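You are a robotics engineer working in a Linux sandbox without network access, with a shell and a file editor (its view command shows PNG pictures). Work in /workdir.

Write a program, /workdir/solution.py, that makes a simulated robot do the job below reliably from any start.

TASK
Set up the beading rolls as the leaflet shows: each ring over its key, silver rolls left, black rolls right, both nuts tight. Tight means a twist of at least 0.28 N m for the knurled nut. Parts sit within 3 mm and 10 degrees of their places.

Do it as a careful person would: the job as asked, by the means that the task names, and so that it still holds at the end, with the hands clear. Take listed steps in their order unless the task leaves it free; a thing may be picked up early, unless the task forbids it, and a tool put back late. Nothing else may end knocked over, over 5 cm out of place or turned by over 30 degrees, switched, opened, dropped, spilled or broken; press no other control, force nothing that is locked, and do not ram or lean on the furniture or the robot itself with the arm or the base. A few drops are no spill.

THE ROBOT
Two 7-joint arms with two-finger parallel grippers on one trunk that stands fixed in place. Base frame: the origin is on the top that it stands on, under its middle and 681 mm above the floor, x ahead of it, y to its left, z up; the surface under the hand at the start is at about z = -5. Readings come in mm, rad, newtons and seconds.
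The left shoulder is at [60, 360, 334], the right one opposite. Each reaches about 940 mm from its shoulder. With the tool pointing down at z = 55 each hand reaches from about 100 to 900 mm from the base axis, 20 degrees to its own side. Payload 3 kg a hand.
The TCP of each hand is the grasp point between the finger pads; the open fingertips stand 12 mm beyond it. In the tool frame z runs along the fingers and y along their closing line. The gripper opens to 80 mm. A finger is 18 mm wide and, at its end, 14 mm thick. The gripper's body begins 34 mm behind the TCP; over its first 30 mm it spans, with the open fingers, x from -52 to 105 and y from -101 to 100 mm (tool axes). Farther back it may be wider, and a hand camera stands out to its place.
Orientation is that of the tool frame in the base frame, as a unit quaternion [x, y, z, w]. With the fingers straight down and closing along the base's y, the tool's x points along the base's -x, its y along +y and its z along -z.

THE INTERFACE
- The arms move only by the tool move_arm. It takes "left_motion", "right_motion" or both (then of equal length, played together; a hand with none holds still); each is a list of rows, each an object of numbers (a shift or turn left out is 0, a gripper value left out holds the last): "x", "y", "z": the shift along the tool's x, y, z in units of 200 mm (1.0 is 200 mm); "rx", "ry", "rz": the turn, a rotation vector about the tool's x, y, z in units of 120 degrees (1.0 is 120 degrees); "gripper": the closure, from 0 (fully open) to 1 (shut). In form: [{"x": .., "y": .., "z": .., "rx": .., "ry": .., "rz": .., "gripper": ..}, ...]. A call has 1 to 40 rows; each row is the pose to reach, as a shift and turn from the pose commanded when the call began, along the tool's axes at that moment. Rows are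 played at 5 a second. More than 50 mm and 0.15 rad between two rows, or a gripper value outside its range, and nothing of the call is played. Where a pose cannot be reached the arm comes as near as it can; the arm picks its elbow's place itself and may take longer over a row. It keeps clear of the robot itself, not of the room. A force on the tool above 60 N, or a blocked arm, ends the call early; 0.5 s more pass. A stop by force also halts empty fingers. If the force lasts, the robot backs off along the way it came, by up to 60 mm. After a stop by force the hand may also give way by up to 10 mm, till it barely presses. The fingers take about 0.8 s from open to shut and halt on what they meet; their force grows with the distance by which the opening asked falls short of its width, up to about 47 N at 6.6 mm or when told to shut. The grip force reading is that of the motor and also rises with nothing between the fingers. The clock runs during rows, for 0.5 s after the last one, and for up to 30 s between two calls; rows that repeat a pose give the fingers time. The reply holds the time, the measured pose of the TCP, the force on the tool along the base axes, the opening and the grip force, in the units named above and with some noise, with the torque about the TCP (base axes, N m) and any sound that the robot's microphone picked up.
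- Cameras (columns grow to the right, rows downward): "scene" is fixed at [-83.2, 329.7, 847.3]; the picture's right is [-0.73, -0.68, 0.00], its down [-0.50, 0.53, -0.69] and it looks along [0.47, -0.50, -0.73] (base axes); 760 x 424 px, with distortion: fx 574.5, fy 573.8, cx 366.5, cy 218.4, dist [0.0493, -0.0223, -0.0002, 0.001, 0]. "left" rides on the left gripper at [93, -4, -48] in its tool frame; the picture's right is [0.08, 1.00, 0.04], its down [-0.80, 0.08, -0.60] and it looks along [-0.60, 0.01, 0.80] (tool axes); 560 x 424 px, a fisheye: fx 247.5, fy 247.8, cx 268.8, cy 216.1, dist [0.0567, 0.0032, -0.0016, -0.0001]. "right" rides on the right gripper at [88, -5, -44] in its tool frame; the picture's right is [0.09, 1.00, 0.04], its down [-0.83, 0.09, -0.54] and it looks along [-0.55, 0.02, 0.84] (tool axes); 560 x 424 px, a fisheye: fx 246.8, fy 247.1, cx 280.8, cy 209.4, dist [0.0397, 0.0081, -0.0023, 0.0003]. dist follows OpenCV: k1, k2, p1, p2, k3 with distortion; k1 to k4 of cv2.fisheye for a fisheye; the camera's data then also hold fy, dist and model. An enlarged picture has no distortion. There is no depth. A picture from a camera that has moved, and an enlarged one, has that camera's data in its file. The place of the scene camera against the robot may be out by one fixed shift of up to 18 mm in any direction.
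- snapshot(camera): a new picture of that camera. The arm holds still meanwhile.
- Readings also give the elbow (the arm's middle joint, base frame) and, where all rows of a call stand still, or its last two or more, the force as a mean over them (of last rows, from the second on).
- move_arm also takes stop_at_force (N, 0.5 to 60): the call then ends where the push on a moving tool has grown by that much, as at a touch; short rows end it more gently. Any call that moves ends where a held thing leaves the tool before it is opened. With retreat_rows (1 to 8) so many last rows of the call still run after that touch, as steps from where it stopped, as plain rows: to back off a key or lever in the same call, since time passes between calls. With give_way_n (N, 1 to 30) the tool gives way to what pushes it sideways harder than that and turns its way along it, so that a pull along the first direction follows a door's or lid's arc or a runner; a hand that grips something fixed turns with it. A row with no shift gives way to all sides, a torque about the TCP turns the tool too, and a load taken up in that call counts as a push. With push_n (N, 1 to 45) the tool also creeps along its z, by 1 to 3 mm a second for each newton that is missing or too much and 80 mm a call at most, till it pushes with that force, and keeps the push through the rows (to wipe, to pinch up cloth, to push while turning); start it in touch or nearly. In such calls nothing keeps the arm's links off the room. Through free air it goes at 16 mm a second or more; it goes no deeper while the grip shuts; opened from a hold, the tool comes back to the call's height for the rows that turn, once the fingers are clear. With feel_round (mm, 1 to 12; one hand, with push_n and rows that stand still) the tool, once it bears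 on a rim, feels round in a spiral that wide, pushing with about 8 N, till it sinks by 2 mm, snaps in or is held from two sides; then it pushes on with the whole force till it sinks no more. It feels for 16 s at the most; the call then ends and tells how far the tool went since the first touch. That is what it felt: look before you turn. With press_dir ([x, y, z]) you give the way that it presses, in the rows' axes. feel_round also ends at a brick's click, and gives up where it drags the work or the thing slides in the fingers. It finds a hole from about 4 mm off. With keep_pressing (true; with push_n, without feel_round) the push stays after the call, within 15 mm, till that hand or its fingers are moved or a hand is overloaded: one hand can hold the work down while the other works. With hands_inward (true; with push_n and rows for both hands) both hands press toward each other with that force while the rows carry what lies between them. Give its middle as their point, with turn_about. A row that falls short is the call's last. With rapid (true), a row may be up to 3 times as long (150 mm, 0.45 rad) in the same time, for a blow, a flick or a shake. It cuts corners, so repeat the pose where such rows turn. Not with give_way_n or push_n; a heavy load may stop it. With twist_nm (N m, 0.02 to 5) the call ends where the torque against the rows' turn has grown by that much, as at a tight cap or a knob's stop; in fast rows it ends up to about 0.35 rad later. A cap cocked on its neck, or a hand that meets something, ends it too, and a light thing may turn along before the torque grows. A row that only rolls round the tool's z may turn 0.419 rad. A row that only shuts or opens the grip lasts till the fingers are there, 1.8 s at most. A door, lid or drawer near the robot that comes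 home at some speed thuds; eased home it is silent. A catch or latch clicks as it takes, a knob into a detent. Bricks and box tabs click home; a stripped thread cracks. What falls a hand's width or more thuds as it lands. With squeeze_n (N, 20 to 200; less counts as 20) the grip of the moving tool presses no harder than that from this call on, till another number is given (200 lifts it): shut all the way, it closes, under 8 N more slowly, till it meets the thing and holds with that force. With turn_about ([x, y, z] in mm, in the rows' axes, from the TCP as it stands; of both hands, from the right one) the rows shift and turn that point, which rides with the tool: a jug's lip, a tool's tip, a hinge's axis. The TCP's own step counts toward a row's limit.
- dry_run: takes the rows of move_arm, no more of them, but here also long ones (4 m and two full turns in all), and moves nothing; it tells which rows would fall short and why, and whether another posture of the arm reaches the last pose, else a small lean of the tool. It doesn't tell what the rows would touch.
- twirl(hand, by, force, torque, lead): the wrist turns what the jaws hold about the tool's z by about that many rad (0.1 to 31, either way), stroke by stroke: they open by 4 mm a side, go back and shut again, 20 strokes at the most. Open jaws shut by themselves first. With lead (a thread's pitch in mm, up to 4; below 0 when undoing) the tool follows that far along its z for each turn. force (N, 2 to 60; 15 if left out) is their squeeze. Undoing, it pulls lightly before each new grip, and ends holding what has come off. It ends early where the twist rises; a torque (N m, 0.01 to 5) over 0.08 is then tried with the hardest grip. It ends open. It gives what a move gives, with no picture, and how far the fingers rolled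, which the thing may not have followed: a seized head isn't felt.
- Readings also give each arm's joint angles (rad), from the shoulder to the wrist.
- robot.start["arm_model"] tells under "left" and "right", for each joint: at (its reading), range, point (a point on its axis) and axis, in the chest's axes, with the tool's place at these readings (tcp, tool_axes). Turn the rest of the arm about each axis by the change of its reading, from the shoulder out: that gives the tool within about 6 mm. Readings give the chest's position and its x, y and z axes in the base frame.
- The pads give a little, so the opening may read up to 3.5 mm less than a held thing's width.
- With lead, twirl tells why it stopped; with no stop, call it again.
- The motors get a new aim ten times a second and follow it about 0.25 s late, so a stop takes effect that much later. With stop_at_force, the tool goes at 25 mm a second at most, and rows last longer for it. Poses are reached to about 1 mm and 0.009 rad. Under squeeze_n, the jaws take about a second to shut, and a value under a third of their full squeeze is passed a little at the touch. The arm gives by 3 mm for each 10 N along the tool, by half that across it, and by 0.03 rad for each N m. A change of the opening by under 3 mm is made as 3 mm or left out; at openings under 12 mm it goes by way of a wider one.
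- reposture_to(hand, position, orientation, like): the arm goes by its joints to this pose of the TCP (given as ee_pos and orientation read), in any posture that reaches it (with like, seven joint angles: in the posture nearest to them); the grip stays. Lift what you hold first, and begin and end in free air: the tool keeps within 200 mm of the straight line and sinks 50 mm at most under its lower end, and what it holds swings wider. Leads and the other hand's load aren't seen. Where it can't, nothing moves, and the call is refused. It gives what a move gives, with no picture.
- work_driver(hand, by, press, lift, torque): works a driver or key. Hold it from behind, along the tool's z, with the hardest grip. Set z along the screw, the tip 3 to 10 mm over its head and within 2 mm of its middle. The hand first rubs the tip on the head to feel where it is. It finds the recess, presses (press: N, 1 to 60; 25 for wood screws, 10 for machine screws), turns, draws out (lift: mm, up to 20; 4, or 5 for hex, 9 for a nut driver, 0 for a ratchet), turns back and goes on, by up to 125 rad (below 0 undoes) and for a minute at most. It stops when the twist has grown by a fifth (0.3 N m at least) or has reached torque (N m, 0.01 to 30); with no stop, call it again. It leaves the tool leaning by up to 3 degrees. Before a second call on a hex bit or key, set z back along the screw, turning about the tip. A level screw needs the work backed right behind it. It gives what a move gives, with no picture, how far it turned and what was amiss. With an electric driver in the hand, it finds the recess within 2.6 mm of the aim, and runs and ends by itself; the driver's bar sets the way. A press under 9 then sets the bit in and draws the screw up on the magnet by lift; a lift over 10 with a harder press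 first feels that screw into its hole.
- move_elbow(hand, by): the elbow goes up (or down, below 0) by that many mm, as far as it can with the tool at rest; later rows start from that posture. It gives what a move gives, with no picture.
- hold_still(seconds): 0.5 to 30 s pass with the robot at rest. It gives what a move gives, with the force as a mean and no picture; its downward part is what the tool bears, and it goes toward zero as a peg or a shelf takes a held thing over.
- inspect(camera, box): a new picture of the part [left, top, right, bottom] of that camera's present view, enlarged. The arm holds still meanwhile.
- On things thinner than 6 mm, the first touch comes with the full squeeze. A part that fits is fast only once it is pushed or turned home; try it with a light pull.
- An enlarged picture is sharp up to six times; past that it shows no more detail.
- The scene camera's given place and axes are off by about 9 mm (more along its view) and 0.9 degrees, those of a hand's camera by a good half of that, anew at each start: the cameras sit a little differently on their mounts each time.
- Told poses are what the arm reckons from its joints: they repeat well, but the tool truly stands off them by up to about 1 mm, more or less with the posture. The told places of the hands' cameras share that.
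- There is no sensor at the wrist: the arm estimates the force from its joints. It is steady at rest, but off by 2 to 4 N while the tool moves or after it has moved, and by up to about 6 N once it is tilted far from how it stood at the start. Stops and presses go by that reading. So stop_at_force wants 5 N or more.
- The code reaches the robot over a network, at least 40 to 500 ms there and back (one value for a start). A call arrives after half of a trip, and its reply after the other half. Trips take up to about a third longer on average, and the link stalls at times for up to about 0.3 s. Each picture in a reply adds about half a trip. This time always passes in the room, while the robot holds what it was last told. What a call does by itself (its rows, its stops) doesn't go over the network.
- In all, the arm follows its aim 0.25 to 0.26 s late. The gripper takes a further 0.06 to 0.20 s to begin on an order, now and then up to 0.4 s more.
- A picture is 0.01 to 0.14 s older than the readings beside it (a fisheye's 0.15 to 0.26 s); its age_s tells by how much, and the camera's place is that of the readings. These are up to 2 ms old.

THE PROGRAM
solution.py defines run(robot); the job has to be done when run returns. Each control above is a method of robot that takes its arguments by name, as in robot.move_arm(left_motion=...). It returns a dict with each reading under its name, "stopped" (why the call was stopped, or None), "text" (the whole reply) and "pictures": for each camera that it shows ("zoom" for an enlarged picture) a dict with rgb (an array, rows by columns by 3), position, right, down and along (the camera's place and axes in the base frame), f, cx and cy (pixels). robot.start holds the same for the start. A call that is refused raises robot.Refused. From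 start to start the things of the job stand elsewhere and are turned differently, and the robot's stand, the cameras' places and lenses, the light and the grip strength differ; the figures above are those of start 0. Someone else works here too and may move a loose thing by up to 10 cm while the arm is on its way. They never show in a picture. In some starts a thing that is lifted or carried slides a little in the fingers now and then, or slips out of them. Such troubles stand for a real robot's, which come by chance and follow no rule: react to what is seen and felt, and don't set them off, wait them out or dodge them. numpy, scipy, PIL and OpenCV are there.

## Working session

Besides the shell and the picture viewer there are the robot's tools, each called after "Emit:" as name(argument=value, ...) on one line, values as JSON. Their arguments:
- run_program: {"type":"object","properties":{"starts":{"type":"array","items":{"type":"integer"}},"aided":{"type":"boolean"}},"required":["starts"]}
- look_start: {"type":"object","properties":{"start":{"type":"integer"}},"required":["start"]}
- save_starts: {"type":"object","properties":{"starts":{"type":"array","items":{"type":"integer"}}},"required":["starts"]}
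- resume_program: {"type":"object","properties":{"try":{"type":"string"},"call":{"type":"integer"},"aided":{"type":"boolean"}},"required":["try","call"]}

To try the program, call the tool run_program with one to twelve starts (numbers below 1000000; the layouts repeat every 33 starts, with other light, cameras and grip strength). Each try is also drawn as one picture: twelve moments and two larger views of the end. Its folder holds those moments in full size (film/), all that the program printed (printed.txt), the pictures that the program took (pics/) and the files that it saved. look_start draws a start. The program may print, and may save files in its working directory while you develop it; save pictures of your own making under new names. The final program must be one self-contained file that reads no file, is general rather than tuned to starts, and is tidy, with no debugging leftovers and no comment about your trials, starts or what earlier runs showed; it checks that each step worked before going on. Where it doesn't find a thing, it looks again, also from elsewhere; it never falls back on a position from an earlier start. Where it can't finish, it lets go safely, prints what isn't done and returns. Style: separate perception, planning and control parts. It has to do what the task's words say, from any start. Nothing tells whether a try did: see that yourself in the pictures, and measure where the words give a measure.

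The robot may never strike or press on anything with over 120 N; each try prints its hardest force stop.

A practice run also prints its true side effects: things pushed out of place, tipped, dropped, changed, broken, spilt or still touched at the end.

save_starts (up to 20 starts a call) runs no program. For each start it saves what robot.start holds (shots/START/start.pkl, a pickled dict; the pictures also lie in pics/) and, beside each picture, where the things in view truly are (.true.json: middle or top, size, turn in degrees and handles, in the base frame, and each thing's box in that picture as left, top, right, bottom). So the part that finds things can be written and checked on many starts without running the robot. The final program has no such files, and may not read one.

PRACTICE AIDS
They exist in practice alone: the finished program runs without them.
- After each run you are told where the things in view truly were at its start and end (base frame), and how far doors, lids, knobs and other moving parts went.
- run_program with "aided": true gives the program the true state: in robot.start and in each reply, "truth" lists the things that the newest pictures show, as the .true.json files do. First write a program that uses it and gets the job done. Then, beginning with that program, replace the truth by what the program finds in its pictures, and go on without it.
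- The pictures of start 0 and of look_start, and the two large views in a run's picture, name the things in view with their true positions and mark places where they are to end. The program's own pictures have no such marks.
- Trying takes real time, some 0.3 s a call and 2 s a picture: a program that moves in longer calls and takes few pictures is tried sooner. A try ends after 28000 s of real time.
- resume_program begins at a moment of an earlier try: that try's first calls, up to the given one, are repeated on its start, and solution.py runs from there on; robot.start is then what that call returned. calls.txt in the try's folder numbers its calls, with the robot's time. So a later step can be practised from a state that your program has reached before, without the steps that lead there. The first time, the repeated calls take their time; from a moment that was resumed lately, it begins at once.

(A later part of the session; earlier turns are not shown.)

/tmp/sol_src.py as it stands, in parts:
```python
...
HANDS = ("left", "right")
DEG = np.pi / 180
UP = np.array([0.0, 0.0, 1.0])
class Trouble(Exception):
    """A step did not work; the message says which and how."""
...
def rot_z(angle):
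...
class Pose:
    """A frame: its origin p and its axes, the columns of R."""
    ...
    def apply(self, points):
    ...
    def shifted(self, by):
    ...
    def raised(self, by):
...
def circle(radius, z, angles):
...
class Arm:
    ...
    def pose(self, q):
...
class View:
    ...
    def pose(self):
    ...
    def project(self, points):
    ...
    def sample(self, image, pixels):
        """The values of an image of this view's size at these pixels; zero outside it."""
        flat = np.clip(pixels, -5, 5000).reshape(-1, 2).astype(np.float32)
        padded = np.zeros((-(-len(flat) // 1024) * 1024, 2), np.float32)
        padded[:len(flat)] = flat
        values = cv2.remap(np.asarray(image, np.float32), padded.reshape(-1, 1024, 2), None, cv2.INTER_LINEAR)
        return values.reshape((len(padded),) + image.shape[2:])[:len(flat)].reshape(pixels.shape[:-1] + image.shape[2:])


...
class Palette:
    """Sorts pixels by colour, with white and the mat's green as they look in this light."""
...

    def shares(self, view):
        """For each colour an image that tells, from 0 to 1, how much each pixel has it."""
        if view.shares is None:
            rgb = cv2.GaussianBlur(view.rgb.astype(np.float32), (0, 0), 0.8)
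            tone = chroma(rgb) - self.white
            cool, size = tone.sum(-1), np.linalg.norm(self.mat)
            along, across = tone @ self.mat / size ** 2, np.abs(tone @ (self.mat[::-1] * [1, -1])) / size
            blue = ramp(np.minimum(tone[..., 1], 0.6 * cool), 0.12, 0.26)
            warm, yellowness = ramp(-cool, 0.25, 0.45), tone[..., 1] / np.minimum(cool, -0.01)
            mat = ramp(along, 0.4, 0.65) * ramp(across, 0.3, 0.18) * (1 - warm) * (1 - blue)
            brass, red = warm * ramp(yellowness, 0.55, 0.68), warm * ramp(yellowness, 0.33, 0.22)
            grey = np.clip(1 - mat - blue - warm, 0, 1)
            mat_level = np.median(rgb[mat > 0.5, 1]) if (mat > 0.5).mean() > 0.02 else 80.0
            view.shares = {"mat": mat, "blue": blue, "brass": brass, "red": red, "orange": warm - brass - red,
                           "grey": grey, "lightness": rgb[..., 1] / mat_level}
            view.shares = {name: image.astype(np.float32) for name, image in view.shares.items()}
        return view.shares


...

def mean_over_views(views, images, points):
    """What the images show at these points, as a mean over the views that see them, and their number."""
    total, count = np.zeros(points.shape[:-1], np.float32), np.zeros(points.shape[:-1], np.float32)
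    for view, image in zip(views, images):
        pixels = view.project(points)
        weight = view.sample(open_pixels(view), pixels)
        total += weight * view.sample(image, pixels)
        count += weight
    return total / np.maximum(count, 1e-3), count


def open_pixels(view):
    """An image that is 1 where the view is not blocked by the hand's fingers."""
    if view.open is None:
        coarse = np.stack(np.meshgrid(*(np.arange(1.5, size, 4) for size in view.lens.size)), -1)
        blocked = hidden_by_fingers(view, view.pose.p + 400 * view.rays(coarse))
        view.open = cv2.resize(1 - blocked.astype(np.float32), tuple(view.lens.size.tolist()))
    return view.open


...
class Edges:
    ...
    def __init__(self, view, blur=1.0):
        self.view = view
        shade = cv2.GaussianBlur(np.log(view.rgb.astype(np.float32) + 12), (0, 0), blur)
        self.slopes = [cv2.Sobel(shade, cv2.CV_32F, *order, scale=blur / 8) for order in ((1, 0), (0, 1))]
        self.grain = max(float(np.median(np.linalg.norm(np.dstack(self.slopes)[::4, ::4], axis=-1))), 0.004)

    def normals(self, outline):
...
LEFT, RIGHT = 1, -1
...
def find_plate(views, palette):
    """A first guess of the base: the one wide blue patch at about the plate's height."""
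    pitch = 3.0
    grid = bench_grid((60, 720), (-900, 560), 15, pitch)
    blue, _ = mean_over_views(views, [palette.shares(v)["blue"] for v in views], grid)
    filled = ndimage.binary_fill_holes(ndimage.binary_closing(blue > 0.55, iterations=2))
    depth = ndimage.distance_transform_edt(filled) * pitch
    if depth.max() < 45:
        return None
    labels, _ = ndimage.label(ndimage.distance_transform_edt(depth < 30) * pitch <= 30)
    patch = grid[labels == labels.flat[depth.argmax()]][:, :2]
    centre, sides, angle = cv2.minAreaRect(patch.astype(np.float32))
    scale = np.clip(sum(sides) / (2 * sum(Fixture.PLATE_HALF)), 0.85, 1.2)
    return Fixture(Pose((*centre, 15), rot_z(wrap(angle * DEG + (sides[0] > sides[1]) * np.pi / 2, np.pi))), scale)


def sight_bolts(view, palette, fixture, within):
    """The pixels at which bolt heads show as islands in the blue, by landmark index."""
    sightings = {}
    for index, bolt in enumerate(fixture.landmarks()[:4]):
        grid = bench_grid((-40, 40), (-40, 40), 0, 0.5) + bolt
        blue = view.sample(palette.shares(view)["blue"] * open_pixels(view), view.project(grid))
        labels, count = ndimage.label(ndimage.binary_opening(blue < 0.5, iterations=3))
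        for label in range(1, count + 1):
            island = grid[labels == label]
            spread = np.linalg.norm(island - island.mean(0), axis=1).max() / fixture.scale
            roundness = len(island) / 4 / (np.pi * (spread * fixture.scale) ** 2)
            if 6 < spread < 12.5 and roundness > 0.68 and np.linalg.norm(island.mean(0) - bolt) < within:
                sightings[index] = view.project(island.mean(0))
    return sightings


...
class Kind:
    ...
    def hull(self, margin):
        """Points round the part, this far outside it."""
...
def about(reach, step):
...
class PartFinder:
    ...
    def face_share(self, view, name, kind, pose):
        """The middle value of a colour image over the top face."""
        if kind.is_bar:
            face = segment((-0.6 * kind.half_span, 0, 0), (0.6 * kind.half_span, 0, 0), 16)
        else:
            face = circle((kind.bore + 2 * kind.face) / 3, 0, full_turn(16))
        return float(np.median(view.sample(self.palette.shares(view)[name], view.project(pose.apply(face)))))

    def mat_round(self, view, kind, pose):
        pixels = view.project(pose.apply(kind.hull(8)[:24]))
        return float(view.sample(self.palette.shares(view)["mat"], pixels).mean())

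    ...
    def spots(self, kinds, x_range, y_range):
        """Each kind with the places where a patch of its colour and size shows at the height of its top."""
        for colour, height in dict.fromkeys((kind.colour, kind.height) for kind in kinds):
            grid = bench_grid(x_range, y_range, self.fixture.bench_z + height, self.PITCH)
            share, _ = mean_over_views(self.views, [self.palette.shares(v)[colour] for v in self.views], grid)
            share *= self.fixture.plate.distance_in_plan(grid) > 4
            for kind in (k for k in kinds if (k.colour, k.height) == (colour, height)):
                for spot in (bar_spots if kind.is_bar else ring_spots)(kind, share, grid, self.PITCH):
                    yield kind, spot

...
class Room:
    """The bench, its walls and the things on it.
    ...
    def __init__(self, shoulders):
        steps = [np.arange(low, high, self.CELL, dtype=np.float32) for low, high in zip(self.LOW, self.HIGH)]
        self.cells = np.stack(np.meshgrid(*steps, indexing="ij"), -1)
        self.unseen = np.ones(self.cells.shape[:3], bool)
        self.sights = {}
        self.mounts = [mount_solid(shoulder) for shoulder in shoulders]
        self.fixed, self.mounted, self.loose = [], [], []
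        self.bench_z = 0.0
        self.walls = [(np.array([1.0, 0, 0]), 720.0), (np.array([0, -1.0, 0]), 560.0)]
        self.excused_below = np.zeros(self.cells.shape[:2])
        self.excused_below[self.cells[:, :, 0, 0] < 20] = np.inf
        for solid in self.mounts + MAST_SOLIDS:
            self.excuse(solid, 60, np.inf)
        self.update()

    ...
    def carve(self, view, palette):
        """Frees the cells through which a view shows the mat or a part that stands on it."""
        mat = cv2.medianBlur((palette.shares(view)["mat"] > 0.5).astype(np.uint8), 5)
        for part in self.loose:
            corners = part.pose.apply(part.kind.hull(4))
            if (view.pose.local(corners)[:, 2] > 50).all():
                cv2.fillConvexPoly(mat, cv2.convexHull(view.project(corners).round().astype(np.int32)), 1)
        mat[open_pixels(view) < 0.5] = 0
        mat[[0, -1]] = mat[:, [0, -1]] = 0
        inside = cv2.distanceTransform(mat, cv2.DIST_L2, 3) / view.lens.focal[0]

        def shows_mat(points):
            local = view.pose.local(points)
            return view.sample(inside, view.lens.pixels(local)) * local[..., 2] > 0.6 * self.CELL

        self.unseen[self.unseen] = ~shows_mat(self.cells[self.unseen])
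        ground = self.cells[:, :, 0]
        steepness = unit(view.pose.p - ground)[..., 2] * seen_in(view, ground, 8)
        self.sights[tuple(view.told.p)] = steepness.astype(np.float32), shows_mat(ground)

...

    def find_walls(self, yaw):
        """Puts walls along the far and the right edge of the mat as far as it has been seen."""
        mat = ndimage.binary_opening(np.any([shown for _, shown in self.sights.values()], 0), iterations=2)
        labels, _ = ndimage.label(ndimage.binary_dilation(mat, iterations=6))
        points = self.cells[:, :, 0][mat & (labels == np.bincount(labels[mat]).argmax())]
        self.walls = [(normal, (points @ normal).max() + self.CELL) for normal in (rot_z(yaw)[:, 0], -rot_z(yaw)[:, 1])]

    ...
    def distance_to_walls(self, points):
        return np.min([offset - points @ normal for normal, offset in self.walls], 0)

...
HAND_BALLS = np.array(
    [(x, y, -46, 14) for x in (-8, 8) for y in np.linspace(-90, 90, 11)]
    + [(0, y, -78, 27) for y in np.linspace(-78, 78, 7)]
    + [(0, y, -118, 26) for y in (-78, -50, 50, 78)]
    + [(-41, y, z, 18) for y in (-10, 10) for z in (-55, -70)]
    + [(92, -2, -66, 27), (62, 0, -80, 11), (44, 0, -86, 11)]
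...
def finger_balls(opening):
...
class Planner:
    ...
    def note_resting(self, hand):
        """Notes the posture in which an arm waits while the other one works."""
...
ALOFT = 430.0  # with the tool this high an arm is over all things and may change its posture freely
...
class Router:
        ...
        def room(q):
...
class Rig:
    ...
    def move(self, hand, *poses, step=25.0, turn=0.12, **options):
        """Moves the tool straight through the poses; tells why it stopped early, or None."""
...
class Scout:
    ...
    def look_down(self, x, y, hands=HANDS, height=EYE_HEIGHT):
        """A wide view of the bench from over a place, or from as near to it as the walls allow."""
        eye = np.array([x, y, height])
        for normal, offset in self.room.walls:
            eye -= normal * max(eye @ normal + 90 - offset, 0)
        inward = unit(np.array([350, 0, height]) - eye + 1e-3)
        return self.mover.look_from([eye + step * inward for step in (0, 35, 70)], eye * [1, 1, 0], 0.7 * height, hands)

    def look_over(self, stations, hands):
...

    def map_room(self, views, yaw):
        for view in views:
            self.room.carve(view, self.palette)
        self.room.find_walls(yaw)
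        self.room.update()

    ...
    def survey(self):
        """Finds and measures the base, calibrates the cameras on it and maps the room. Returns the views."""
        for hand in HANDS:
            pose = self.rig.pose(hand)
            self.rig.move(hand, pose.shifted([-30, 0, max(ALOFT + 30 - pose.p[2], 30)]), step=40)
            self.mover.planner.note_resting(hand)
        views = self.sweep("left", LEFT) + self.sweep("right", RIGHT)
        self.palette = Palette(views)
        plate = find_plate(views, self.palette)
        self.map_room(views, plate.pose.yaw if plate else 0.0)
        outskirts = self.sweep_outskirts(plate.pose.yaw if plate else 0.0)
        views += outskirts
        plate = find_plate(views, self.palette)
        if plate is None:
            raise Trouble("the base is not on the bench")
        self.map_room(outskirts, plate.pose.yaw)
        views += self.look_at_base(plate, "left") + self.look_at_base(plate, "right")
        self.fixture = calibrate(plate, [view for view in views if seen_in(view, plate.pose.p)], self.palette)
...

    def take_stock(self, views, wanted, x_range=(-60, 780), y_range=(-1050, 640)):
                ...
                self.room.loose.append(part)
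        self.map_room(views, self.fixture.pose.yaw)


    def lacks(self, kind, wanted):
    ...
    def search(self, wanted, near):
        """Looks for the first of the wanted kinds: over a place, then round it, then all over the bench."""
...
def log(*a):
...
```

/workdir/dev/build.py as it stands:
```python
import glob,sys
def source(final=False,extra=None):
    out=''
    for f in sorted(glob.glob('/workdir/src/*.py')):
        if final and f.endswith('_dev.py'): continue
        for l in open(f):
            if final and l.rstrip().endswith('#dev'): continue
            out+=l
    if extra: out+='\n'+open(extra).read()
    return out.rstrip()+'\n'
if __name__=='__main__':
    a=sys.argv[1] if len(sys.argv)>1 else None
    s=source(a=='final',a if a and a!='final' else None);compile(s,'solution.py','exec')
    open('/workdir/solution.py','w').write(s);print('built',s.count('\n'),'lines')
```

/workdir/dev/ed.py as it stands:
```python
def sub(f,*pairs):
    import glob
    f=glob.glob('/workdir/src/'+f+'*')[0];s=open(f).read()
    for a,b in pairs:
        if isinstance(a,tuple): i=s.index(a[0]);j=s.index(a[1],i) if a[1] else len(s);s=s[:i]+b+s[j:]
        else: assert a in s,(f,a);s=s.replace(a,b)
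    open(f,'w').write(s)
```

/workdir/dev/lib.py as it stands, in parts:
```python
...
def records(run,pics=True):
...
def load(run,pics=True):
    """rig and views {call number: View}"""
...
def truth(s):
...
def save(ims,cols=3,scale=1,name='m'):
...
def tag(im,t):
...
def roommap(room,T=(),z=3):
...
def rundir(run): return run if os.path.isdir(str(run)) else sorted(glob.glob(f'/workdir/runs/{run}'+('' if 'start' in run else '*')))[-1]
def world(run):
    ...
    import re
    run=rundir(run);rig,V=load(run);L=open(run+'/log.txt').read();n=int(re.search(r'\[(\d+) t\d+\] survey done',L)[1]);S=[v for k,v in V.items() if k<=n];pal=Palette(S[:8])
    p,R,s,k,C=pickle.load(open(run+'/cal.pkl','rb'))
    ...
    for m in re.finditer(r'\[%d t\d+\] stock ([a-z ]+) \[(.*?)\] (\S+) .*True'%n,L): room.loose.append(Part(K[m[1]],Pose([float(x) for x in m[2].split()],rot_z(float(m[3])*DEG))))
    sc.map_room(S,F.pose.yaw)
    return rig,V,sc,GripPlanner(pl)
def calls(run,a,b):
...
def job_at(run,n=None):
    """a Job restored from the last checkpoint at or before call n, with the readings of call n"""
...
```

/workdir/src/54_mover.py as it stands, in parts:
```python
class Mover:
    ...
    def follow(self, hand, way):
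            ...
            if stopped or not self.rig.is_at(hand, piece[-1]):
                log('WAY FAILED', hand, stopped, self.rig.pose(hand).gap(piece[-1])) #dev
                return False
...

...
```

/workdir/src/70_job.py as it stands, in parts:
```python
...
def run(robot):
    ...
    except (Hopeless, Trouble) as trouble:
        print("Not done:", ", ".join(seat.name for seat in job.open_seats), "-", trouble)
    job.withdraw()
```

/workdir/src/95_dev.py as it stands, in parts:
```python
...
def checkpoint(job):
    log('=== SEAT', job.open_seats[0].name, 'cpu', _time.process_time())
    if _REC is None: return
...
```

```bash
cd /workdir; cat > dev/sum.py <<'X'
import sys,glob,re,collections,os
# sum.py RUNPREFIX : per start, per seat troubles
for d in sorted(glob.glob(f'/workdir/runs/{sys.argv[1]}'+('' if 'start' in sys.argv[1] else '*')),key=lambda d:int(d.split('start')[1])):
    out=[];seat='survey';C=collections.OrderedDict()
    if not os.path.exists(d+'/log.txt'): print(d,'no log');continue
    for l in open(d+'/log.txt'):
        m=re.match(r'\[(\d+) t(\d+)\] +(.*)',l)
        if not m: continue
        n,t,x=m.groups()
        if x.startswith('=== SEAT'): seat=''.join(w[0].upper()+w[1:3] for w in x.split('cpu')[0].split()[2:])
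        k=None
        if x.startswith('TROUBLE'): k=re.sub(r".*\(['\"](.*)['\"]\)",r'\1',x)[:28]
        elif x.startswith(('WAY FAILED','REFUSED','NOTE')): k=x[:40]
        elif x.startswith('BLOCKED'): k='blk'
        elif 'heard' in x and 'thud' not in x: k=x[x.index('heard'):][:30]
        elif 'stopped' in x and not re.search('as much as was asked|left the tool|torque asked',x): k='STOP '+x[x.index('stopped')+10:][:60]
        if k: C.setdefault((seat,k),[]).append(n)
    P=open(d+'/printed.txt').read().strip().splitlines() or ['']
    print(d.split('/')[-1],f't{t}',P[-1][-70:] if 'Not done' not in P[-1] else 'ND '+P[-1][10:].split(',')[0][:26]+' -'+P[-1].split(' - ')[-1][:50]);last=None;s=''
    for (seat,k),v in C.items(): s+=(f' |{seat}: ' if seat!=last else ', ')+k+'@'+v[0]+(f'x{len(v)}' if len(v)>1 else '');last=seat
    if s: print('   ',s[:900])
X
python3 dev/sum.py 017; tail -5 runs/017_start4/printed.txt; tail -3 runs/017_start4/log.txt | cut -c1-200; tail -3 runs/017_start5/log.txt | cut -c1-200; tail -3 runs/017_start12/log.txt | cut -c1-200; ls runs/017_start4; free -g; du -sh runs
```

```text
017_start0 t844 ND left twin ridged roll -it is not where it was seen
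     |RigTriGroRol: it does not slide on@184 |RigShoSpa: blk@234, no arm gets there@234 |LefTwiRidRol: it is not where it was seen@256x12
017_start3 t1186 The roll set is assembled.
     |RimGui: blk@435
017_start4 t120 
017_start5 t135 
017_start6 t1546 ND rim guide - no arm gets th -no arm gets there
     |LefTriRidRol: it does not slide on@155x2 |RigTriGroRol: the fingers did not get it@181x6, WAY FAILED left None (np.float64(4.55781@183, WAY FAILED left None (np.float64(4.03149@233, it does not stand as it seem@279, blk@283x2 |RigBraBus: the fingers did not get it@428 |RimGui: blk@547, no arm gets there@547x7, it does not slide on@558, something stands where it wa@565x4
017_start7 t853 ND right knurled nut -no arm gets there
     |survey: STOP 'stopped (left hand): the force on the tool passed its limit@39x4 |LefKnuNut: the fingers did not get it@348, blk@369x15, no arm gets there@382x3, STOP 'the grip shut on nothing', 'fingers rolled': 2.269, 'stroke@450 |RigKnuNut: the part slipped out of the @455, blk@475x44, no arm gets there@479x11
017_start9 t1115 ND rim guide - no hand can ta -no hand can take it
     |RigLonSpa: REFUSED reposture_to it found no way the@137 |RigShoSpa: blk@243x2, no arm gets there@243x2 |LefTwiRidRol: the part slipped out of the @274
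017_start10 t443 ND left triple ridged roll -it is not to be seen on the bench
     |RigLonSpa: it does not stand as it seem@131 |LefTriRidRol: it does not stand as it seem@155x2
017_start11 t1014 ND rim guide - no hand can ta -no hand can take it
     |RigTriGroRol: it does not stand as it seem@171
017_start12 t152 
[95 t120] bundle 18 views 57 marks, miss [0.09 0.18 0.3 ] arm [0.11 0.09 0.06] [-2.46  4.14  2.25 -0.23  0.44  0.32  0.01 -3.25  2.64  0.4  -0.05 -0.27]
[95 t120] bundle 18 views 139 marks, miss [0.19 0.4  0.63] arm [0.14 0.11 0.11] [-2.61  4.32  2.46 -0.19  0.46  0.35  0.09 -3.5   2.83  0.38 -0.06 -0.25]
[95 t120] bundle 18 views 138 marks, miss [0.2  0.41 0.64] arm [0.13 0.1  0.12] [-2.61  4.31  2.45 -0.2   0.45  0.35  0.07 -3.52  2.85  0.38 -0.06 -0.26]
[93 t135] bundle 20 views 61 marks, miss [0.14 0.24 0.34] arm [0.26 0.19 0.17] [ 3.1  -0.41 -0.16  0.17 -0.11  0.14  4.85 -0.45  3.35 -0.01 -0.04 -0.3 ]
[93 t135] bundle 22 views 157 marks, miss [0.22 0.4  0.7 ] arm [0.25 0.23 0.15] [ 3.1  -0.52 -0.03  0.14 -0.12  0.18  4.54 -0.19  3.65  0.04 -0.   -0.25]
[93 t135] bundle 22 views 156 marks, miss [0.21 0.42 0.82] arm [0.25 0.23 0.16] [ 3.08 -0.55  0.02  0.15 -0.11  0.17  4.6  -0.3   3.7   0.03 -0.01 -0.25]
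[93 t152] bundle 20 views 56 marks, miss [0.14 0.29 0.39] arm [0.15 0.18 0.18] [ 6.74 -4.52 -0.26  0.12 -0.12 -0.3  -3.58 -1.07  2.11  0.17 -0.04 -0.08]
[93 t152] bundle 21 views 144 marks, miss [0.27 0.51 1.05] arm [0.29 0.29 0.19] [ 6.72 -4.96 -0.06  0.07 -0.15 -0.25 -3.29 -0.62  2.47  0.26 -0.09 -0.04]
[93 t152] bundle 21 views 143 marks, miss [0.26 0.52 1.13] arm [0.26 0.3  0.18] [ 6.76 -5.14 -0.02  0.05 -0.15 -0.25 -3.28 -0.71  2.57  0.26 -0.09 -0.04]
calls.txt
film
film.png
log.txt
pics
printed.txt
rec.pkl
solution.py
               total        used        free      shared  buff/cache   available
Mem:               3           0           3           0           0           3
Swap:              0           0           0
980M	runs
```

```bash
cd /workdir && cat /sys/fs/cgroup/memory.events /sys/fs/cgroup/memory.max /sys/fs/cgroup/memory.peak 2>/dev/null; dmesg 2>/dev/null | grep -i "killed process" | cut -c1-200 | tail -4; free -m; df -h /workdir | tail -1; grep -n "STOP\|stopped" runs/017_start7/log.txt | cut -c1-220 | head -8; sed -n 1,22p runs/017_start7/log.txt | cut -c1-200
```

```text
               total        used        free      shared  buff/cache   available
Mem:            3983         345        3397          13         462        3638
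Swap:              0           0           0
/dev/vda        252G  2.5G   79G   4% /
15:[39 t49]     reposture_to {'stopped': 'stopped (left hand): the force on the tool passed its limit at 79 N (the readings are from after the stop)'}
16:[41 t53]     reposture_to {'stopped': 'stopped (left hand): the force on the tool passed its limit at 257 N (the readings are from after the stop)'}
17:[43 t58]     reposture_to {'stopped': 'stopped (left hand): the force on the tool passed its limit at 60 N (the readings are from after the stop)'}
18:[45 t63]     reposture_to {'stopped': 'stopped (left hand): the force on the tool passed its limit at 60 N (the readings are from after the stop)'}
314:[433 t760]     move_arm {'stopped': 'stopped in row 15 (right hand): the force on the tool changed by as much as was asked'}
323:[449 t788]     move_arm {'stopped': 'stopped in row 11 (right hand): the force on the tool changed by as much as was asked'}
325:[450 t812]     twirl {'stopped': 'the grip shut on nothing', 'fingers rolled': 2.269, 'strokes': 2}
329:[455 t817]     move_arm {'stopped': 'stopped in row 6 (right hand): the held thing left the tool', 'heard': 'thud'}
[3 t4] hop right 1 0.02 [ 0.  -0.6  0.   1.6  0.   1.7  0. ]
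[4 t6] hop left 1 0.06 [-0.13 -0.18 -0.06  1.87  0.16  1.77  0.51]
[7 t9] hop left 1 0.0 [-0.2  -0.74 -0.05  2.32  0.    1.91  0.12]
[10 t13] hop left 1 0.0 [ 0.54 -0.55  0.2   2.18  0.23  1.83  0.37]
[13 t16] hop left 1 0.04 [ 0.27 -0.15  0.03  1.86  0.3   1.63  0.98]
[16 t19] hop left 1 0.0 [ 0.  -0.6  0.   1.6  0.   1.7  0. ]
[17 t21] hop right 1 0.01 [-0.2  -0.13  0.24  1.8  -0.08  1.82 -0.31]
[20 t24] hop right 1 0.0 [-0.07 -0.74 -0.05  2.32 -0.07  1.93 -0.11]
[23 t27] hop right 1 0.01 [ 0.4  -0.29  0.31  1.97  0.22  1.92  0.37]
[26 t30] hop right 1 0.23 [ 0.46  0.05 -0.05  1.59  0.15  1.83  0.43]
[29 t36] hop right 1 0.0 [-0.07 -0.21 -0.07  1.96  0.27  1.3   1.53]
[32 t39] hop right 1 0.01 [ 0.34 -0.11 -0.08  1.86  0.29  1.28  1.57]
[35 t44] hop right 1 0.01 [ 0.  -0.6  0.   1.6  0.   1.7  0. ]
[36 t47] hop left 1 0.02 [ 0.59  0.28  0.12  1.34 -0.39  1.67 -1.04]
[39 t49]     reposture_to {'stopped': 'stopped (left hand): the force on the tool passed its limit at 79 N (the readings are from after the stop)'}
[41 t53]     reposture_to {'stopped': 'stopped (left hand): the force on the tool passed its limit at 257 N (the readings are from after the stop)'}
[43 t58]     reposture_to {'stopped': 'stopped (left hand): the force on the tool passed its limit at 60 N (the readings are from after the stop)'}
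[45 t63]     reposture_to {'stopped': 'stopped (left hand): the force on the tool passed its limit at 60 N (the readings are from after the stop)'}
[46 t64] hop left 1 0.01 [ 0.27 -0.23  0.05  2.02 -0.41  1.28 -1.67]
[50 t70] way left 14 [[562, 266, 473], [562, 266, 473], [280, 64, 278], [280, 64, 278]] off 0.01 [ 0.34 -0.53  0.6   2.65  0.28  1.04  0.47]
[54 t73] way left 4 [[280, 64, 278], [280, 64, 278], [316, 87, 276], [316, 87, 276]] off 0.0 [ 0.4  -0.41  0.36  2.6   0.31  1.08 -0.17]
[58 t78] way left 11 [[316, 87, 276], [316, 87, 276], [306, 44, 273], [306, 44, 273]] off 0.01 [ 0.15 -0.34  0.74  2.46  0.21  1.16  1.47]
```

```bash
cd /workdir && cat > /tmp/a.py <<'X'
exec(open('/workdir/dev/lib.py').read())
calls('017_start7',36,46)
job=job_at('017_start7',130);print(job.room.walls)
rig,V=load('017_start7',[6,15,31,34,38]);T=truth(7)
ims=[tag(v.rgb,n) for n,v in V.items()]
m=roommap(job.room,T,2);ims.append(cv2.copyMakeBorder(m,0,560-m.shape[0],0,560-m.shape[1],0))
save(ims,3,.75)
X
python3 /tmp/a.py | cut -c1-220
```

```text
36 repostu left [ 0.59  0.28  0.12  1.34 -0.39  1.67 -1.04] [581.  30. 475.] -> [ 0.58  0.28  0.13  1.34 -0.39  1.68 -1.03] [581.  30. 474.] 
37 hold_st right   -> [ 0.01 -0.6  -0.    1.6   0.    1.7   0.01] [ 396. -360.  769.] 
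38 inspect left   -> [] [] 
39 repostu left [ 0.18 -0.24  0.04  1.57 -0.33  1.65 -0.85] [540. 325. 651.] -> [ 0.54  0.21  0.11  1.38 -0.39  1.67 -1.02] [588.  69. 501.] stopped (left hand): the force on the tool passed its limit at 79 N (the readin
40 repostu left [ 0.28 -0.51  0.09  1.52 -0.3   1.63 -1.19] [423. 266. 792.] -> [ 0.28 -0.51  0.09  1.52 -0.3   1.63 -1.19] [423. 266. 792.] 
41 repostu left [ 0.15 -0.19  0.09  1.96 -0.34  1.29 -1.77] [580. 290. 477.] -> [ 0.17 -0.22  0.08  1.91 -0.34  1.32 -1.72] [575. 285. 514.] stopped (left hand): the force on the tool passed its limit at 257 N (the readi
42 repostu left [ 0.15 -0.54  0.02  1.87 -0.18  1.53 -0.66] [464. 326. 646.] -> [ 0.14 -0.54  0.02  1.87 -0.18  1.53 -0.65] [464. 326. 646.] 
43 repostu left [ 0.15 -0.19  0.09  1.96 -0.34  1.29 -1.77] [580. 290. 477.] -> [ 0.17 -0.23  0.06  1.97 -0.33  1.28 -1.72] [573. 293. 494.] stopped (left hand): the force on the tool passed its limit at 60 N (the readin
44 repostu left [ 0.11 -0.27  0.07  1.93 -0.21  1.59 -0.3 ] [511. 322. 496.] -> [ 0.07 -0.27  0.09  1.93 -0.2   1.59 -0.31] [511. 323. 496.] 
45 repostu left [ 0.15 -0.19  0.09  1.96 -0.34  1.29 -1.77] [580. 290. 477.] -> [ 0.19 -0.24  0.03  1.99 -0.31  1.33 -1.4 ] [560. 304. 483.] stopped (left hand): the force on the tool passed its limit at 60 N (the readin
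46 repostu left [ 0.27 -0.23  0.05  2.02 -0.41  1.28 -1.67] [562. 266. 473.] -> [ 0.26 -0.24  0.07  2.03 -0.41  1.28 -1.67] [561. 266. 472.] 
[(array([0.99, 0.12, 0.  ]), np.float64(674.9389975160768)), (array([ 0.12, -0.99, -0.  ]), np.float64(557.6033012873513))]
```

View /workdir/view/m.png

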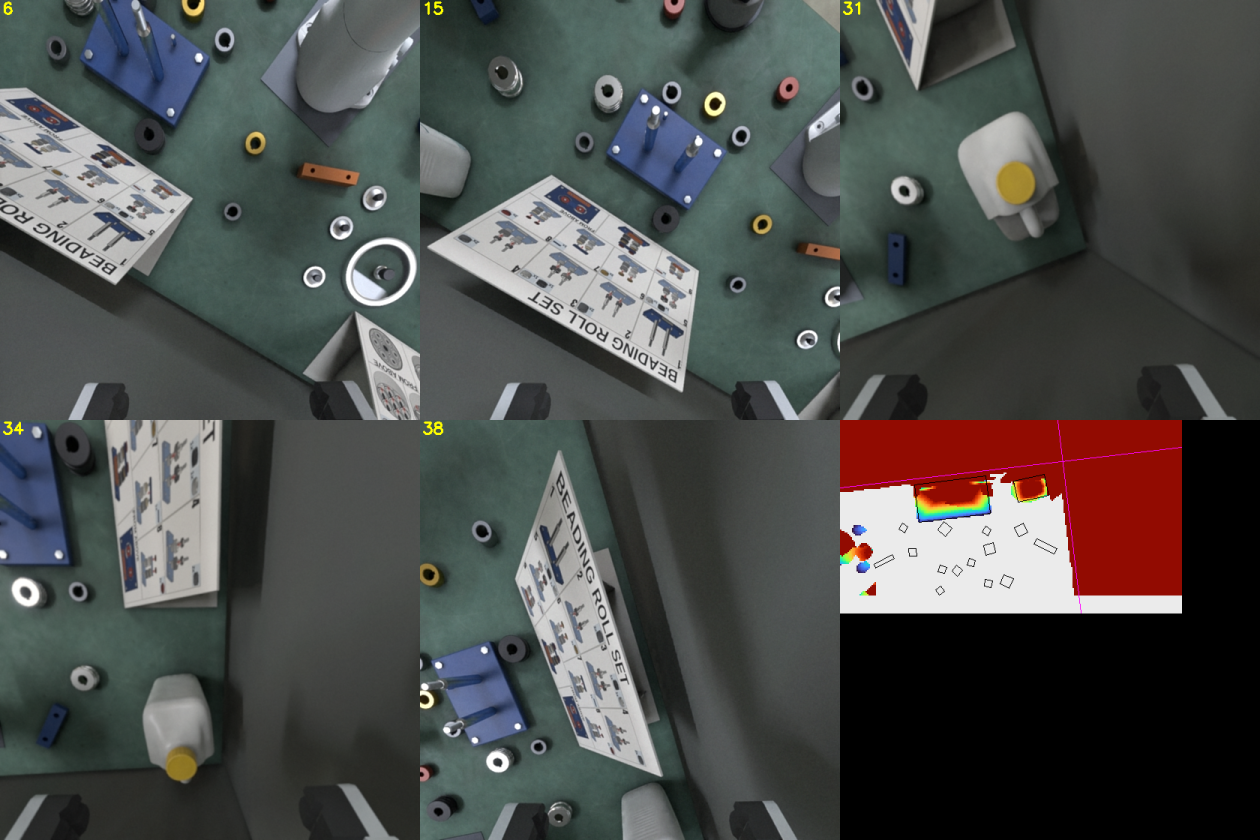

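```bash
cd /workdir && cat > /tmp/e.py <<'X'
exec(open('/workdir/dev/ed.py').read())
sub('30',(('    def find_walls','        for part in self.loose:\n            self.excuse'),'''    def mat_votes(self):
        """Where on the bench one of the steepest views shows the mat, and where one of them does not."""
        if not self.sights:
            return np.zeros(self.cells.shape[:2], bool), np.ones(self.cells.shape[:2], bool)
        steepness, shown = (np.array(stack) for stack in zip(*self.sights.values()))
        among_steepest = steepness >= np.maximum(np.sort(steepness, 0)[-3:][0], 0.85 * steepness.max(0))
        return (among_steepest & shown).any(0), (among_steepest & ~shown).any(0)

    def find_walls(self, yaw):
        """Puts walls along the far and the right edge of the mat as far as it has been seen, leaning in for safety."""
        bare, covered = self.mat_votes()
        mat = ndimage.binary_opening(bare & ~covered, iterations=3)
        labels, _ = ndimage.label(ndimage.binary_dilation(mat, iterations=4))
        points = self.cells[:, :, 0][mat & (labels == np.bincount(labels[mat]).argmax())]
        self.walls = [(normal + 0.07 * UP, np.sort(points @ normal)[-8] + self.CELL)
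                      for normal in (rot_z(yaw)[:, 0], -rot_z(yaw)[:, 1])]

    def update(self):
        """Works out the distance to the taken cells: those that rise from where the mat is covered."""
        covered = ndimage.binary_dilation(self.mat_votes()[1], iterations=2)
'''),
('''self.walls = [(np.array([1.0, 0, 0]), 720.0), (np.array([0, -1.0, 0]), 560.0)]''','''self.walls = [(np.array([1.0, 0, 0]), 560.0), (np.array([0, -1.0, 0]), 520.0)]'''))
X
python3 /tmp/e.py; cat > dev/w1.py <<'X'
exec(open('/workdir/dev/lib.py').read())
import re,resource
ims=[]
for run in sys.argv[1:]:
    run=rundir(run);L=open(run+'/log.txt').read();n=int(re.search(r'\[(\d+) t\d+\] bundle',L)[1]);rig,V=load(run,range(n+1));V=list(V.values())
    near=[V[i] for i in(1,2,5,6)];mid=[V[i] for i in(0,3,4,7)];pal=Palette(near);pl=find_plate(near,pal);room=Room([a.shoulder for a in rig.arms.values()]);o=[]
    for G in near,mid,V[8:]:
        for v in G: room.carve(v,pal)
        room.find_walls(pl.pose.yaw);o.append([int(w[1]) for w in room.walls])
    room.update();room.walls=[(n*[1,1,0],x) for n,x in room.walls];ims.append(tag(roommap(room,(),2),run[-2:]))
    print(run[-8:],round(pl.pose.yaw/DEG),o,[np.round(next(records(run,False))[3][h+'_ee_pos']) for h in HANDS],resource.getrusage(0).ru_maxrss//1024)
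save(ims,4,.8)
X
python3 dev/w1.py runs/017_* runs/012_*
```

```text
7_start0 3 [[704, 727], [741, 726], [734, 726]] [array([643., 163., 308.]), array([ 504., -287.,  321.])] 519
_start10 0 [[728, 784], [720, 784], [728, 776]] [array([532.,  59., 326.]), array([ 465., -366.,  344.])] 529
_start11 6 [[800, 864], [833, 866], [832, 862]] [array([533., -53., 318.]), array([ 402., -484.,  385.])] 584
_start12 1 [[744, 720], [754, 720], [746, 719]] [array([645., 262., 414.]), array([ 522., -188.,  342.])] 584
7_start3 1 [[582, 589], [664, 589], [679, 589]] [array([520., 293., 342.]), array([477., -88., 319.])] 585
7_start4 6 [[686, 726], [703, 723], [695, 722]] [array([527.,  51., 405.]), array([ 546., -398.,  377.])] 585
7_start5 1 [[739, 661], [742, 661], [736, 660]] [array([518., 170., 359.]), array([ 572., -303.,  383.])] 585
7_start6 0 [[728, 744], [752, 744], [752, 744]] [array([484.,  36., 398.]), array([ 479., -410.,  326.])] 589
7_start7 2 [[700, 547], [630, 547], [628, 547]] [array([586., 188., 357.]), array([ 552., -278.,  354.])] 590
7_start9 7 [[719, 640], [719, 647], [704, 647]] [array([441., 334., 394.]), array([ 636., -127.,  365.])] 590
2_start1 6 [[728, 932], [728, 932], [727, 922]] [array([610., 155., 351.]), array([ 451., -302.,  322.])] 600
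2_start2 2 [[693, 704], [692, 703], [693, 707]] [array([555., -71., 338.]), array([ 393., -523.,  329.])] 626
_start28 0 [[680, 584], [680, 584], [680, 576]] [array([491., 231., 366.]), array([ 633., -278.,  311.])] 626
2_start8 2 [[716, 863], [718, 863], [729, 1102]] [array([522., -40., 356.]), array([ 405., -512.,  399.])] 626
```

View /workdir/view/m.png

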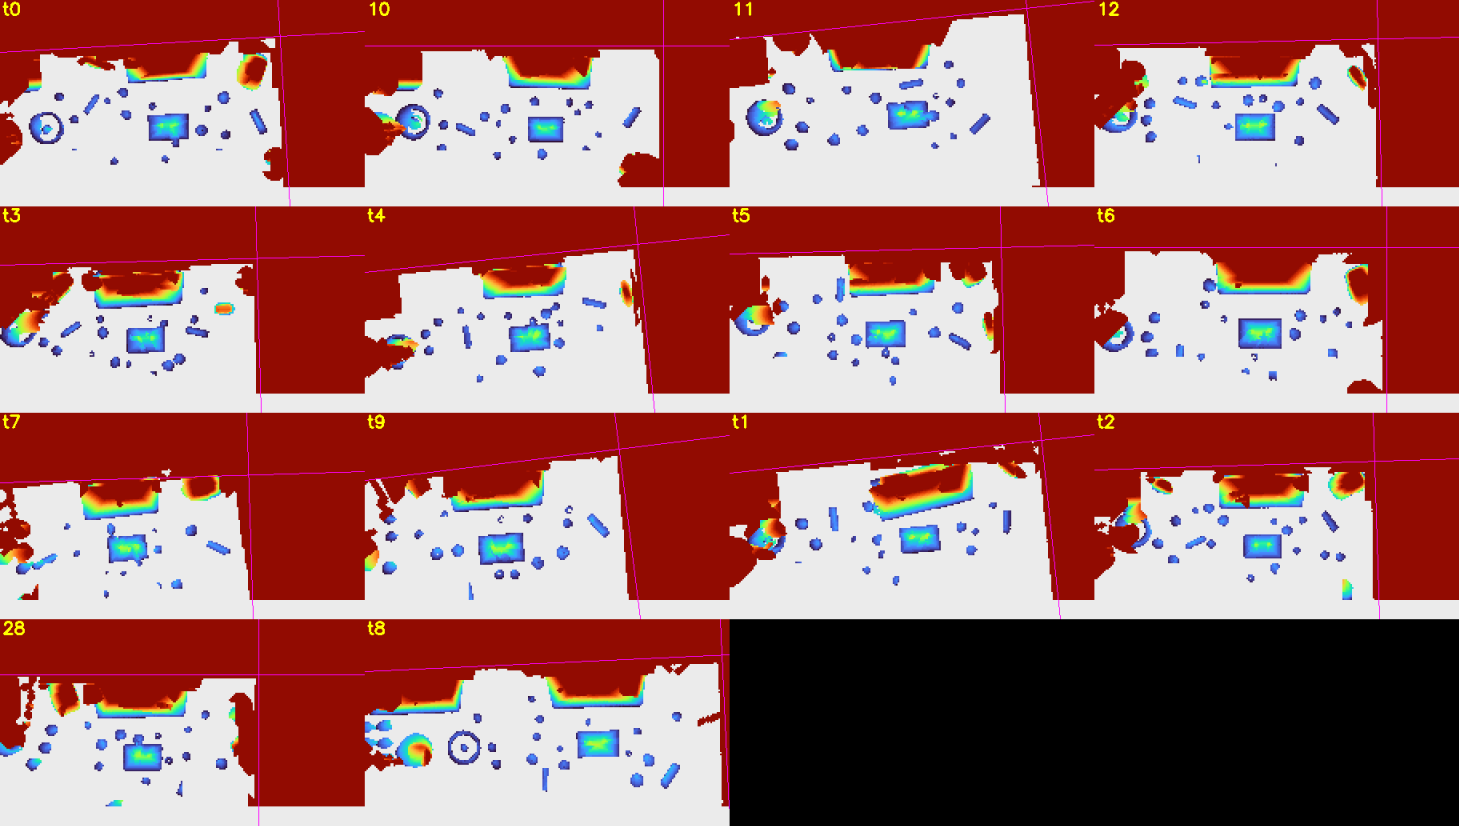

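```bash
cd /workdir && cat > /tmp/a.py <<'X'
exec(open('/workdir/dev/lib.py').read())
nrm=rot_z(7*DEG)[:,0]
for n,name,kw,r in records('017_start7',False):
    if n in (0,36,39,41,43,45,46):
        P=Pose(r['left_ee_pos'],Rotation.from_quat(r['left_orientation']).as_matrix());B=np.r_[HAND_BALLS,finger_balls(80)];e=P.apply(B[:,:3])@nrm+B[:,3];print(n,e.max(),B[e.argmax()],P.apply(B[e.argmax(),:3]),r['left_ft_force'])
    if n>46: break
rig,V=load('017_start7',range(30));V=list(V.values());near=[V[i] for i in(1,2,5,6)];pal=Palette(near);print(pal.white,pal.mat)
save([v.rgb for v in near]+[(np.dstack([pal.shares(v)[k] for k in('grey','mat','blue')])*255).astype(np.uint8) for v in near],4,.55)
X
python3 /tmp/a.py | cut -c1-220
```

```text
0 664.6063285662943 [-41.  10. -55.  18.] [627.2 197.6 411.8] [0.0, 0.0, 0.0]
36 674.8867800073397 [  8.  90. -46.  14.] [665.29   4.53 524.07] [0.1, -0.2, 1.1]
39 686.8130090142025 [  8.  90. -46.  14.] [671.5   51.84 555.98] [2.0, -1.2, -1.7]
41 686.3022311551827 [  8.  90. -46.  14.] [648.23 237.14 565.19] [1.8, -1.8, 0.4]
43 686.3199463065321 [  8.  90. -46.  14.] [647.14 246.17 545.15] [-0.1, -0.7, -1.2]
45 687.6668542558034 [  8.  90. -46.  14.] [643.45 287.3  538.57] [-0.1, -1.5, 0.1]
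46 667.7026142535145 [  8.  90. -46.  14.] [632.78 210.36 518.18] [0.5, -1.1, -1.1]
[ 0.   -0.01] [ 0.22 -0.07]
```

View /workdir/view/m.png

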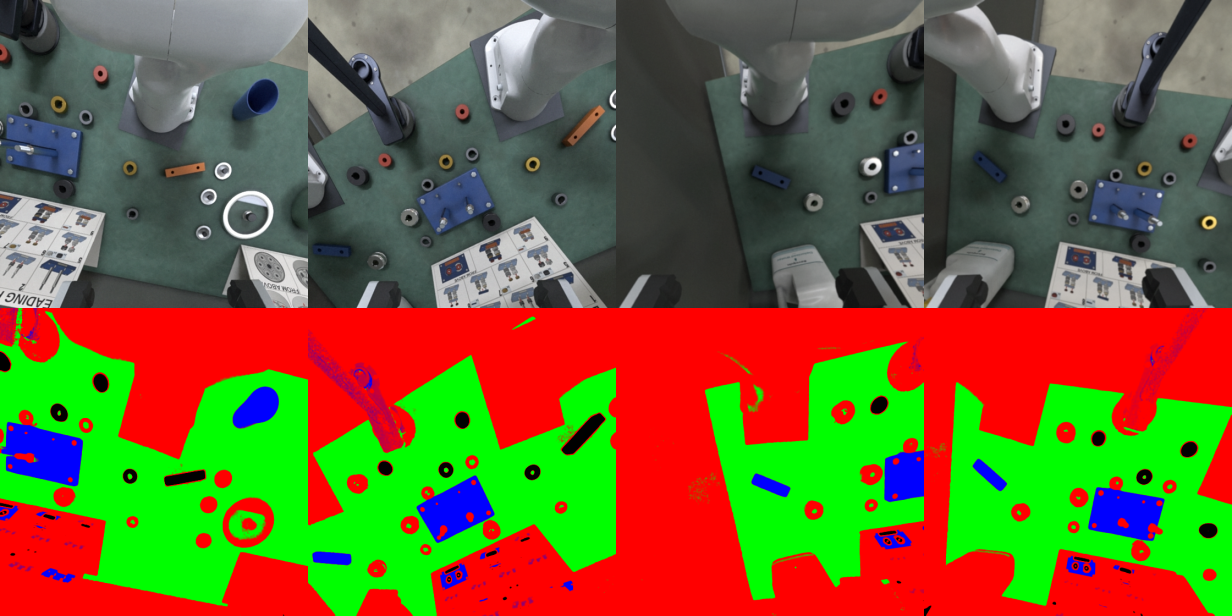

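```bash
cd /workdir && cat > /tmp/e.py <<'X'
exec(open('/workdir/dev/ed.py').read())
sub('30',(('    def find_walls','        bare, covered'),'''    def find_walls(self):
        """Fences the far and the right side off along the mat as far as it has been seen, leaning in for safety."""
'''),
('''        self.walls = [(normal + 0.07 * UP, np.sort(points @ normal)[-8] + self.CELL)
                      for normal in (rot_z(yaw)[:, 0], -rot_z(yaw)[:, 1])]''','''        normals = circle(1, 0, (about(15, 5) - [[0], [90]]).ravel() * DEG)
        self.walls = [(normal + 0.04 * UP, np.sort(points @ normal)[-8] + 2 * self.CELL) for normal in normals]'''),
('520.0)]','500.0)]'),
('''        return np.min([offset - points @ normal for normal, offset in self.walls], 0)''','''        normals, distances = map(np.array, zip(*self.walls))
        return (distances - points @ normals.T).min(-1)'''),
('palette.shares(view)["mat"] > 0.5','palette.share(view, "mat") > 0.5'))
sub('20',('''cv2.remap(np.asarray(image, np.float32), padded.reshape(-1, 1024, 2), None, cv2.INTER_LINEAR)''','''cv2.remap(image, padded.reshape(-1, 1024, 2), None, cv2.INTER_LINEAR).astype(np.float32, copy=False)'''))
sub('22',('''    def shares(self, view):
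        """For each colour an image that tells, from 0 to 1, how much each pixel has it."""''','''    def share(self, view, colour):
        """An image that tells, from 0 to 1, how much each pixel has a colour."""
        return self.percentages(view)[colour] / np.float32(100)

    def share_at(self, view, colour, points):
        return view.sample(self.percentages(view)[colour], view.project(points)) / 100

    def mean_share(self, views, colour, points):
        """How much of a colour shows at these points, as a mean over the views that see them."""
        total, count = np.zeros(points.shape[:-1], np.float32), np.zeros(points.shape[:-1], np.float32)
        for view in views:
            pixels = view.project(points)
            weight = view.sample(open_pixels(view), pixels)
            total += weight * view.sample(self.percentages(view)[colour], pixels) / 100
            count += weight
        return total / np.maximum(count, 1e-3)

    def percentages(self, view):'''),
('''image.astype(np.float32) for name''','''np.clip(100 * image, 0, 255).astype(np.uint8) for name'''),
(('def mean_over_views','def open_pixels'),''),
('''        self.slopes = [cv2.Sobel(shade, cv2.CV_32F, *order, scale=blur / 8) for order in ((1, 0), (0, 1))]
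        self.grain = max(float(np.median(np.linalg.norm(np.dstack(self.slopes)[::4, ::4], axis=-1))), 0.004)''',
'''        self.slopes = [cv2.Sobel(shade, cv2.CV_32F, *order, scale=2000 * blur).astype(np.int16) for order in ((1, 0), (0, 1))]
        self.grain = max(float(np.median(np.linalg.norm(np.dstack(self.slopes)[::4, ::4], axis=-1))), 64.0)'''))
sub('24',('''blue, _ = mean_over_views(views, [palette.shares(v)["blue"] for v in views], grid)''','''blue = palette.mean_share(views, "blue", grid)'''),
('palette.shares(view)["blue"]','palette.share(view, "blue")'))
sub('26',('''view.sample(self.palette.shares(view)[name], view.project(pose.apply(face)))''','''self.palette.share_at(view, name, pose.apply(face))'''),
('''        pixels = view.project(pose.apply(kind.hull(8)[:24]))
        return float(view.sample(self.palette.shares(view)["mat"], pixels).mean())''','''        return float(self.palette.share_at(view, "mat", pose.apply(kind.hull(8)[:24])).mean())'''),
('''share, _ = mean_over_views(self.views, [self.palette.shares(v)[colour] for v in self.views], grid)''','''share = self.palette.mean_share(self.views, colour, grid)'''))
sub('60',(('    def map_room','        views += self.look_at_base'),'''    def map_room(self, views):
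        for view in views:
            self.room.carve(view, self.palette)
        self.room.find_walls()
        self.room.update()
        return views

    def sweep(self):
        """Views of the whole bench. They go from near to far, so that the walls are known before a hand is near them."""
        views = self.look_over([(230, 400), (190, 130)], ["left"]) + self.look_over([(230, -400), (190, -130)], ["right"])
        self.palette = Palette(views)
        self.map_room(views)
        views += self.map_room(self.look_over([(440, -120), (440, -370)], ["right"]))
        end = -370.0
        while self.room.distance_to_walls(np.array([300, end, 0])) > 220 and end > -800:
            end -= self.ROW_STEP
            views += self.map_room(self.look_over([(190, end), (440, end)], ["right"]))
        views += self.map_room(self.look_over([(630, y) for y in np.arange(end, 0, self.ROW_STEP)], ["right"]))
        views += self.map_room(self.look_over([(440, 120), (440, 370)], ["left"]))
        return views + self.map_room(self.look_over([(630, 350), (630, 110)], ["left"]))

    def survey(self):
        """Finds and measures the base, calibrates the cameras on it and maps the room. Returns the views."""
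        for hand, side in zip(HANDS, (LEFT, RIGHT)):
            high = self.rig.pose(hand).raised(max(ALOFT + 30 - self.rig.pose(hand).p[2], 30))
            self.rig.move(hand, high.shifted([-20, 0, 0]), Pose((420, side * 330, high.p[2]), high.R), step=40)
            self.mover.planner.note_resting(hand)
        views = self.sweep()
        plate = find_plate(views, self.palette)
        if plate is None:
            raise Trouble("the base is not on the bench")
'''),('self.map_room(views, self.fixture.pose.yaw)\n\n','self.map_room(views)\n'),
('eye @ normal + 90 - offset','eye @ normal + 70 - offset'))
X
python3 /tmp/e.py; grep -n "shares(" src/*.py; sed -i 's/sc.map_room(S,F.pose.yaw)/sc.map_room(S)/' dev/lib.py; grep -n "stock\|measure" runs/017_start0/log.txt | grep "twin rid" | cut -c1-150 | head -5;  grep -n "stock\|measure" runs/017_start10/log.txt | cut -c1-150 | grep -v "bush\|nut\|guide\|bridge" | head -24
```

```text
156:[256 t500] measure twin ridged roll [ 8.09 -6.18  2.04] dz 2.04 dyaw 117.41 q 0.17
169:[271 t530] measure twin ridged roll [-1.77 -5.7   5.04] dz 5.04 dyaw -167.3 q 0.15
176:[278 t544] stock twin ridged roll [361.68 340.69  23.52] -27.64 0.55 (0.55, 0.8, 1.15, 1) True
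182:[286 t560] measure twin ridged roll [10.17 -3.48  2.14] dz 2.14 dyaw -50.01 q 0.16
189:[293 t574] stock twin ridged roll [361.8  341.58  23.52] 98.87 0.53 (0.55, 0.9, 1.12, 1) True
38:[97 t137] stock long spacer [ 286.2  -451.24   20.89] -89.71 0.77 (0.77, -1.1, 0.76, 5) True
40:[97 t137] stock twin grooved roll [ 188.63 -169.82   24.43] -10.48 0.76 (0.77, -0.7, 0.81, 5) True
41:[97 t137] stock short spacer [ 214.76 -390.     12.04] -153.4 0.76 (0.76, -1.3, 0.75, 5) True
42:[97 t137] stock long spacer [340.44  45.95  20.89] 109.3 0.76 (0.77, -2.8, 0.89, 5) True
44:[97 t137] stock short spacer [ 396.74 -349.22   12.04] -98.34 0.73 (0.74, -2.2, 0.69, 5) True
45:[97 t137] stock triple grooved roll [376.03 116.42  20.89] 72.1 0.72 (0.74, -2.7, 0.51, 5) True
48:[97 t137] stock twin ridged roll [413.1   13.38  24.43] 152.02 0.66 (0.67, -1.9, 1.42, 5) True
49:[97 t137] stock triple ridged roll [213.29 332.39  20.89] 21.99 0.56 (0.59, -4.3, 1.42, 5) True
50:[97 t137] stock triple ridged roll [493.33 347.93  20.89] 100.84 0.55 (0.57, -1.5, 1.14, 5) False
51:[97 t137] stock triple ridged roll [334.95 321.25  20.89] 128.14 0.55 (0.6, -5.7, 1.32, 5) False
52:[97 t137] stock triple ridged roll [ 446.65 -133.21   20.89] 129.17 0.52 (0.53, -0.9, 1.34, 5) False
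53:[97 t137] stock long spacer [348.03 478.    20.89] -116.26 0.42 (0.42, 1.2, 0.37, 4) False
62:[109 t180] measure long spacer [-0.12  1.5  -0.54] dz -0.54 dyaw 2.6 q 0.74
76:[131 t219] measure long spacer [-0.39  0.21 -0.03] dz -0.03 dyaw -26.63 q 0.74
80:[136 t224] measure long spacer [-0.19  0.14 -0.16] dz -0.19 dyaw 0.02 q 0.73
92:[155 t257] measure twin ridged roll [-6.19  3.93  3.86] dz 0.32 dyaw 18.57 q 0.33
98:[163 t273] measure twin ridged roll [ 0.81 -0.31  2.6 ] dz -0.94 dyaw 15.55 q 0.85
103:[167 t278] stock triple grooved roll [376.08 116.65  20.89] 66.27 0.81 (0.81, -0.9, 0.49, 1) False
106:[167 t278] stock triple grooved roll [ 187.49 -171.65   20.89] -10.91 0.71 (0.74, -1.8, 0.83, 1) False
107:[167 t278] stock short spacer [492.51 348.24  12.04] 62.76 0.42 (0.42, 0.1, 0.85, 1) False
108:[167 t278] stock long spacer [334.75 318.51  20.89] -74.26 0.39 (0.39, -0.1, 1.25, 1) False
109:[167 t278] stock twin ridged roll [412.05  13.12  24.43] -0.79 0.39 (0.46, 7.7, 1.17, 1) False
113:[171 t284] stock twin grooved roll [377.77 116.57  24.43] 70.04 0.78 (0.78, 0.8, 0.64, 1) False
114:[171 t284] stock twin ridged roll [413.73  13.13  24.43] 163.36 0.65 (0.65, -0.1, 1.5, 1) False
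```

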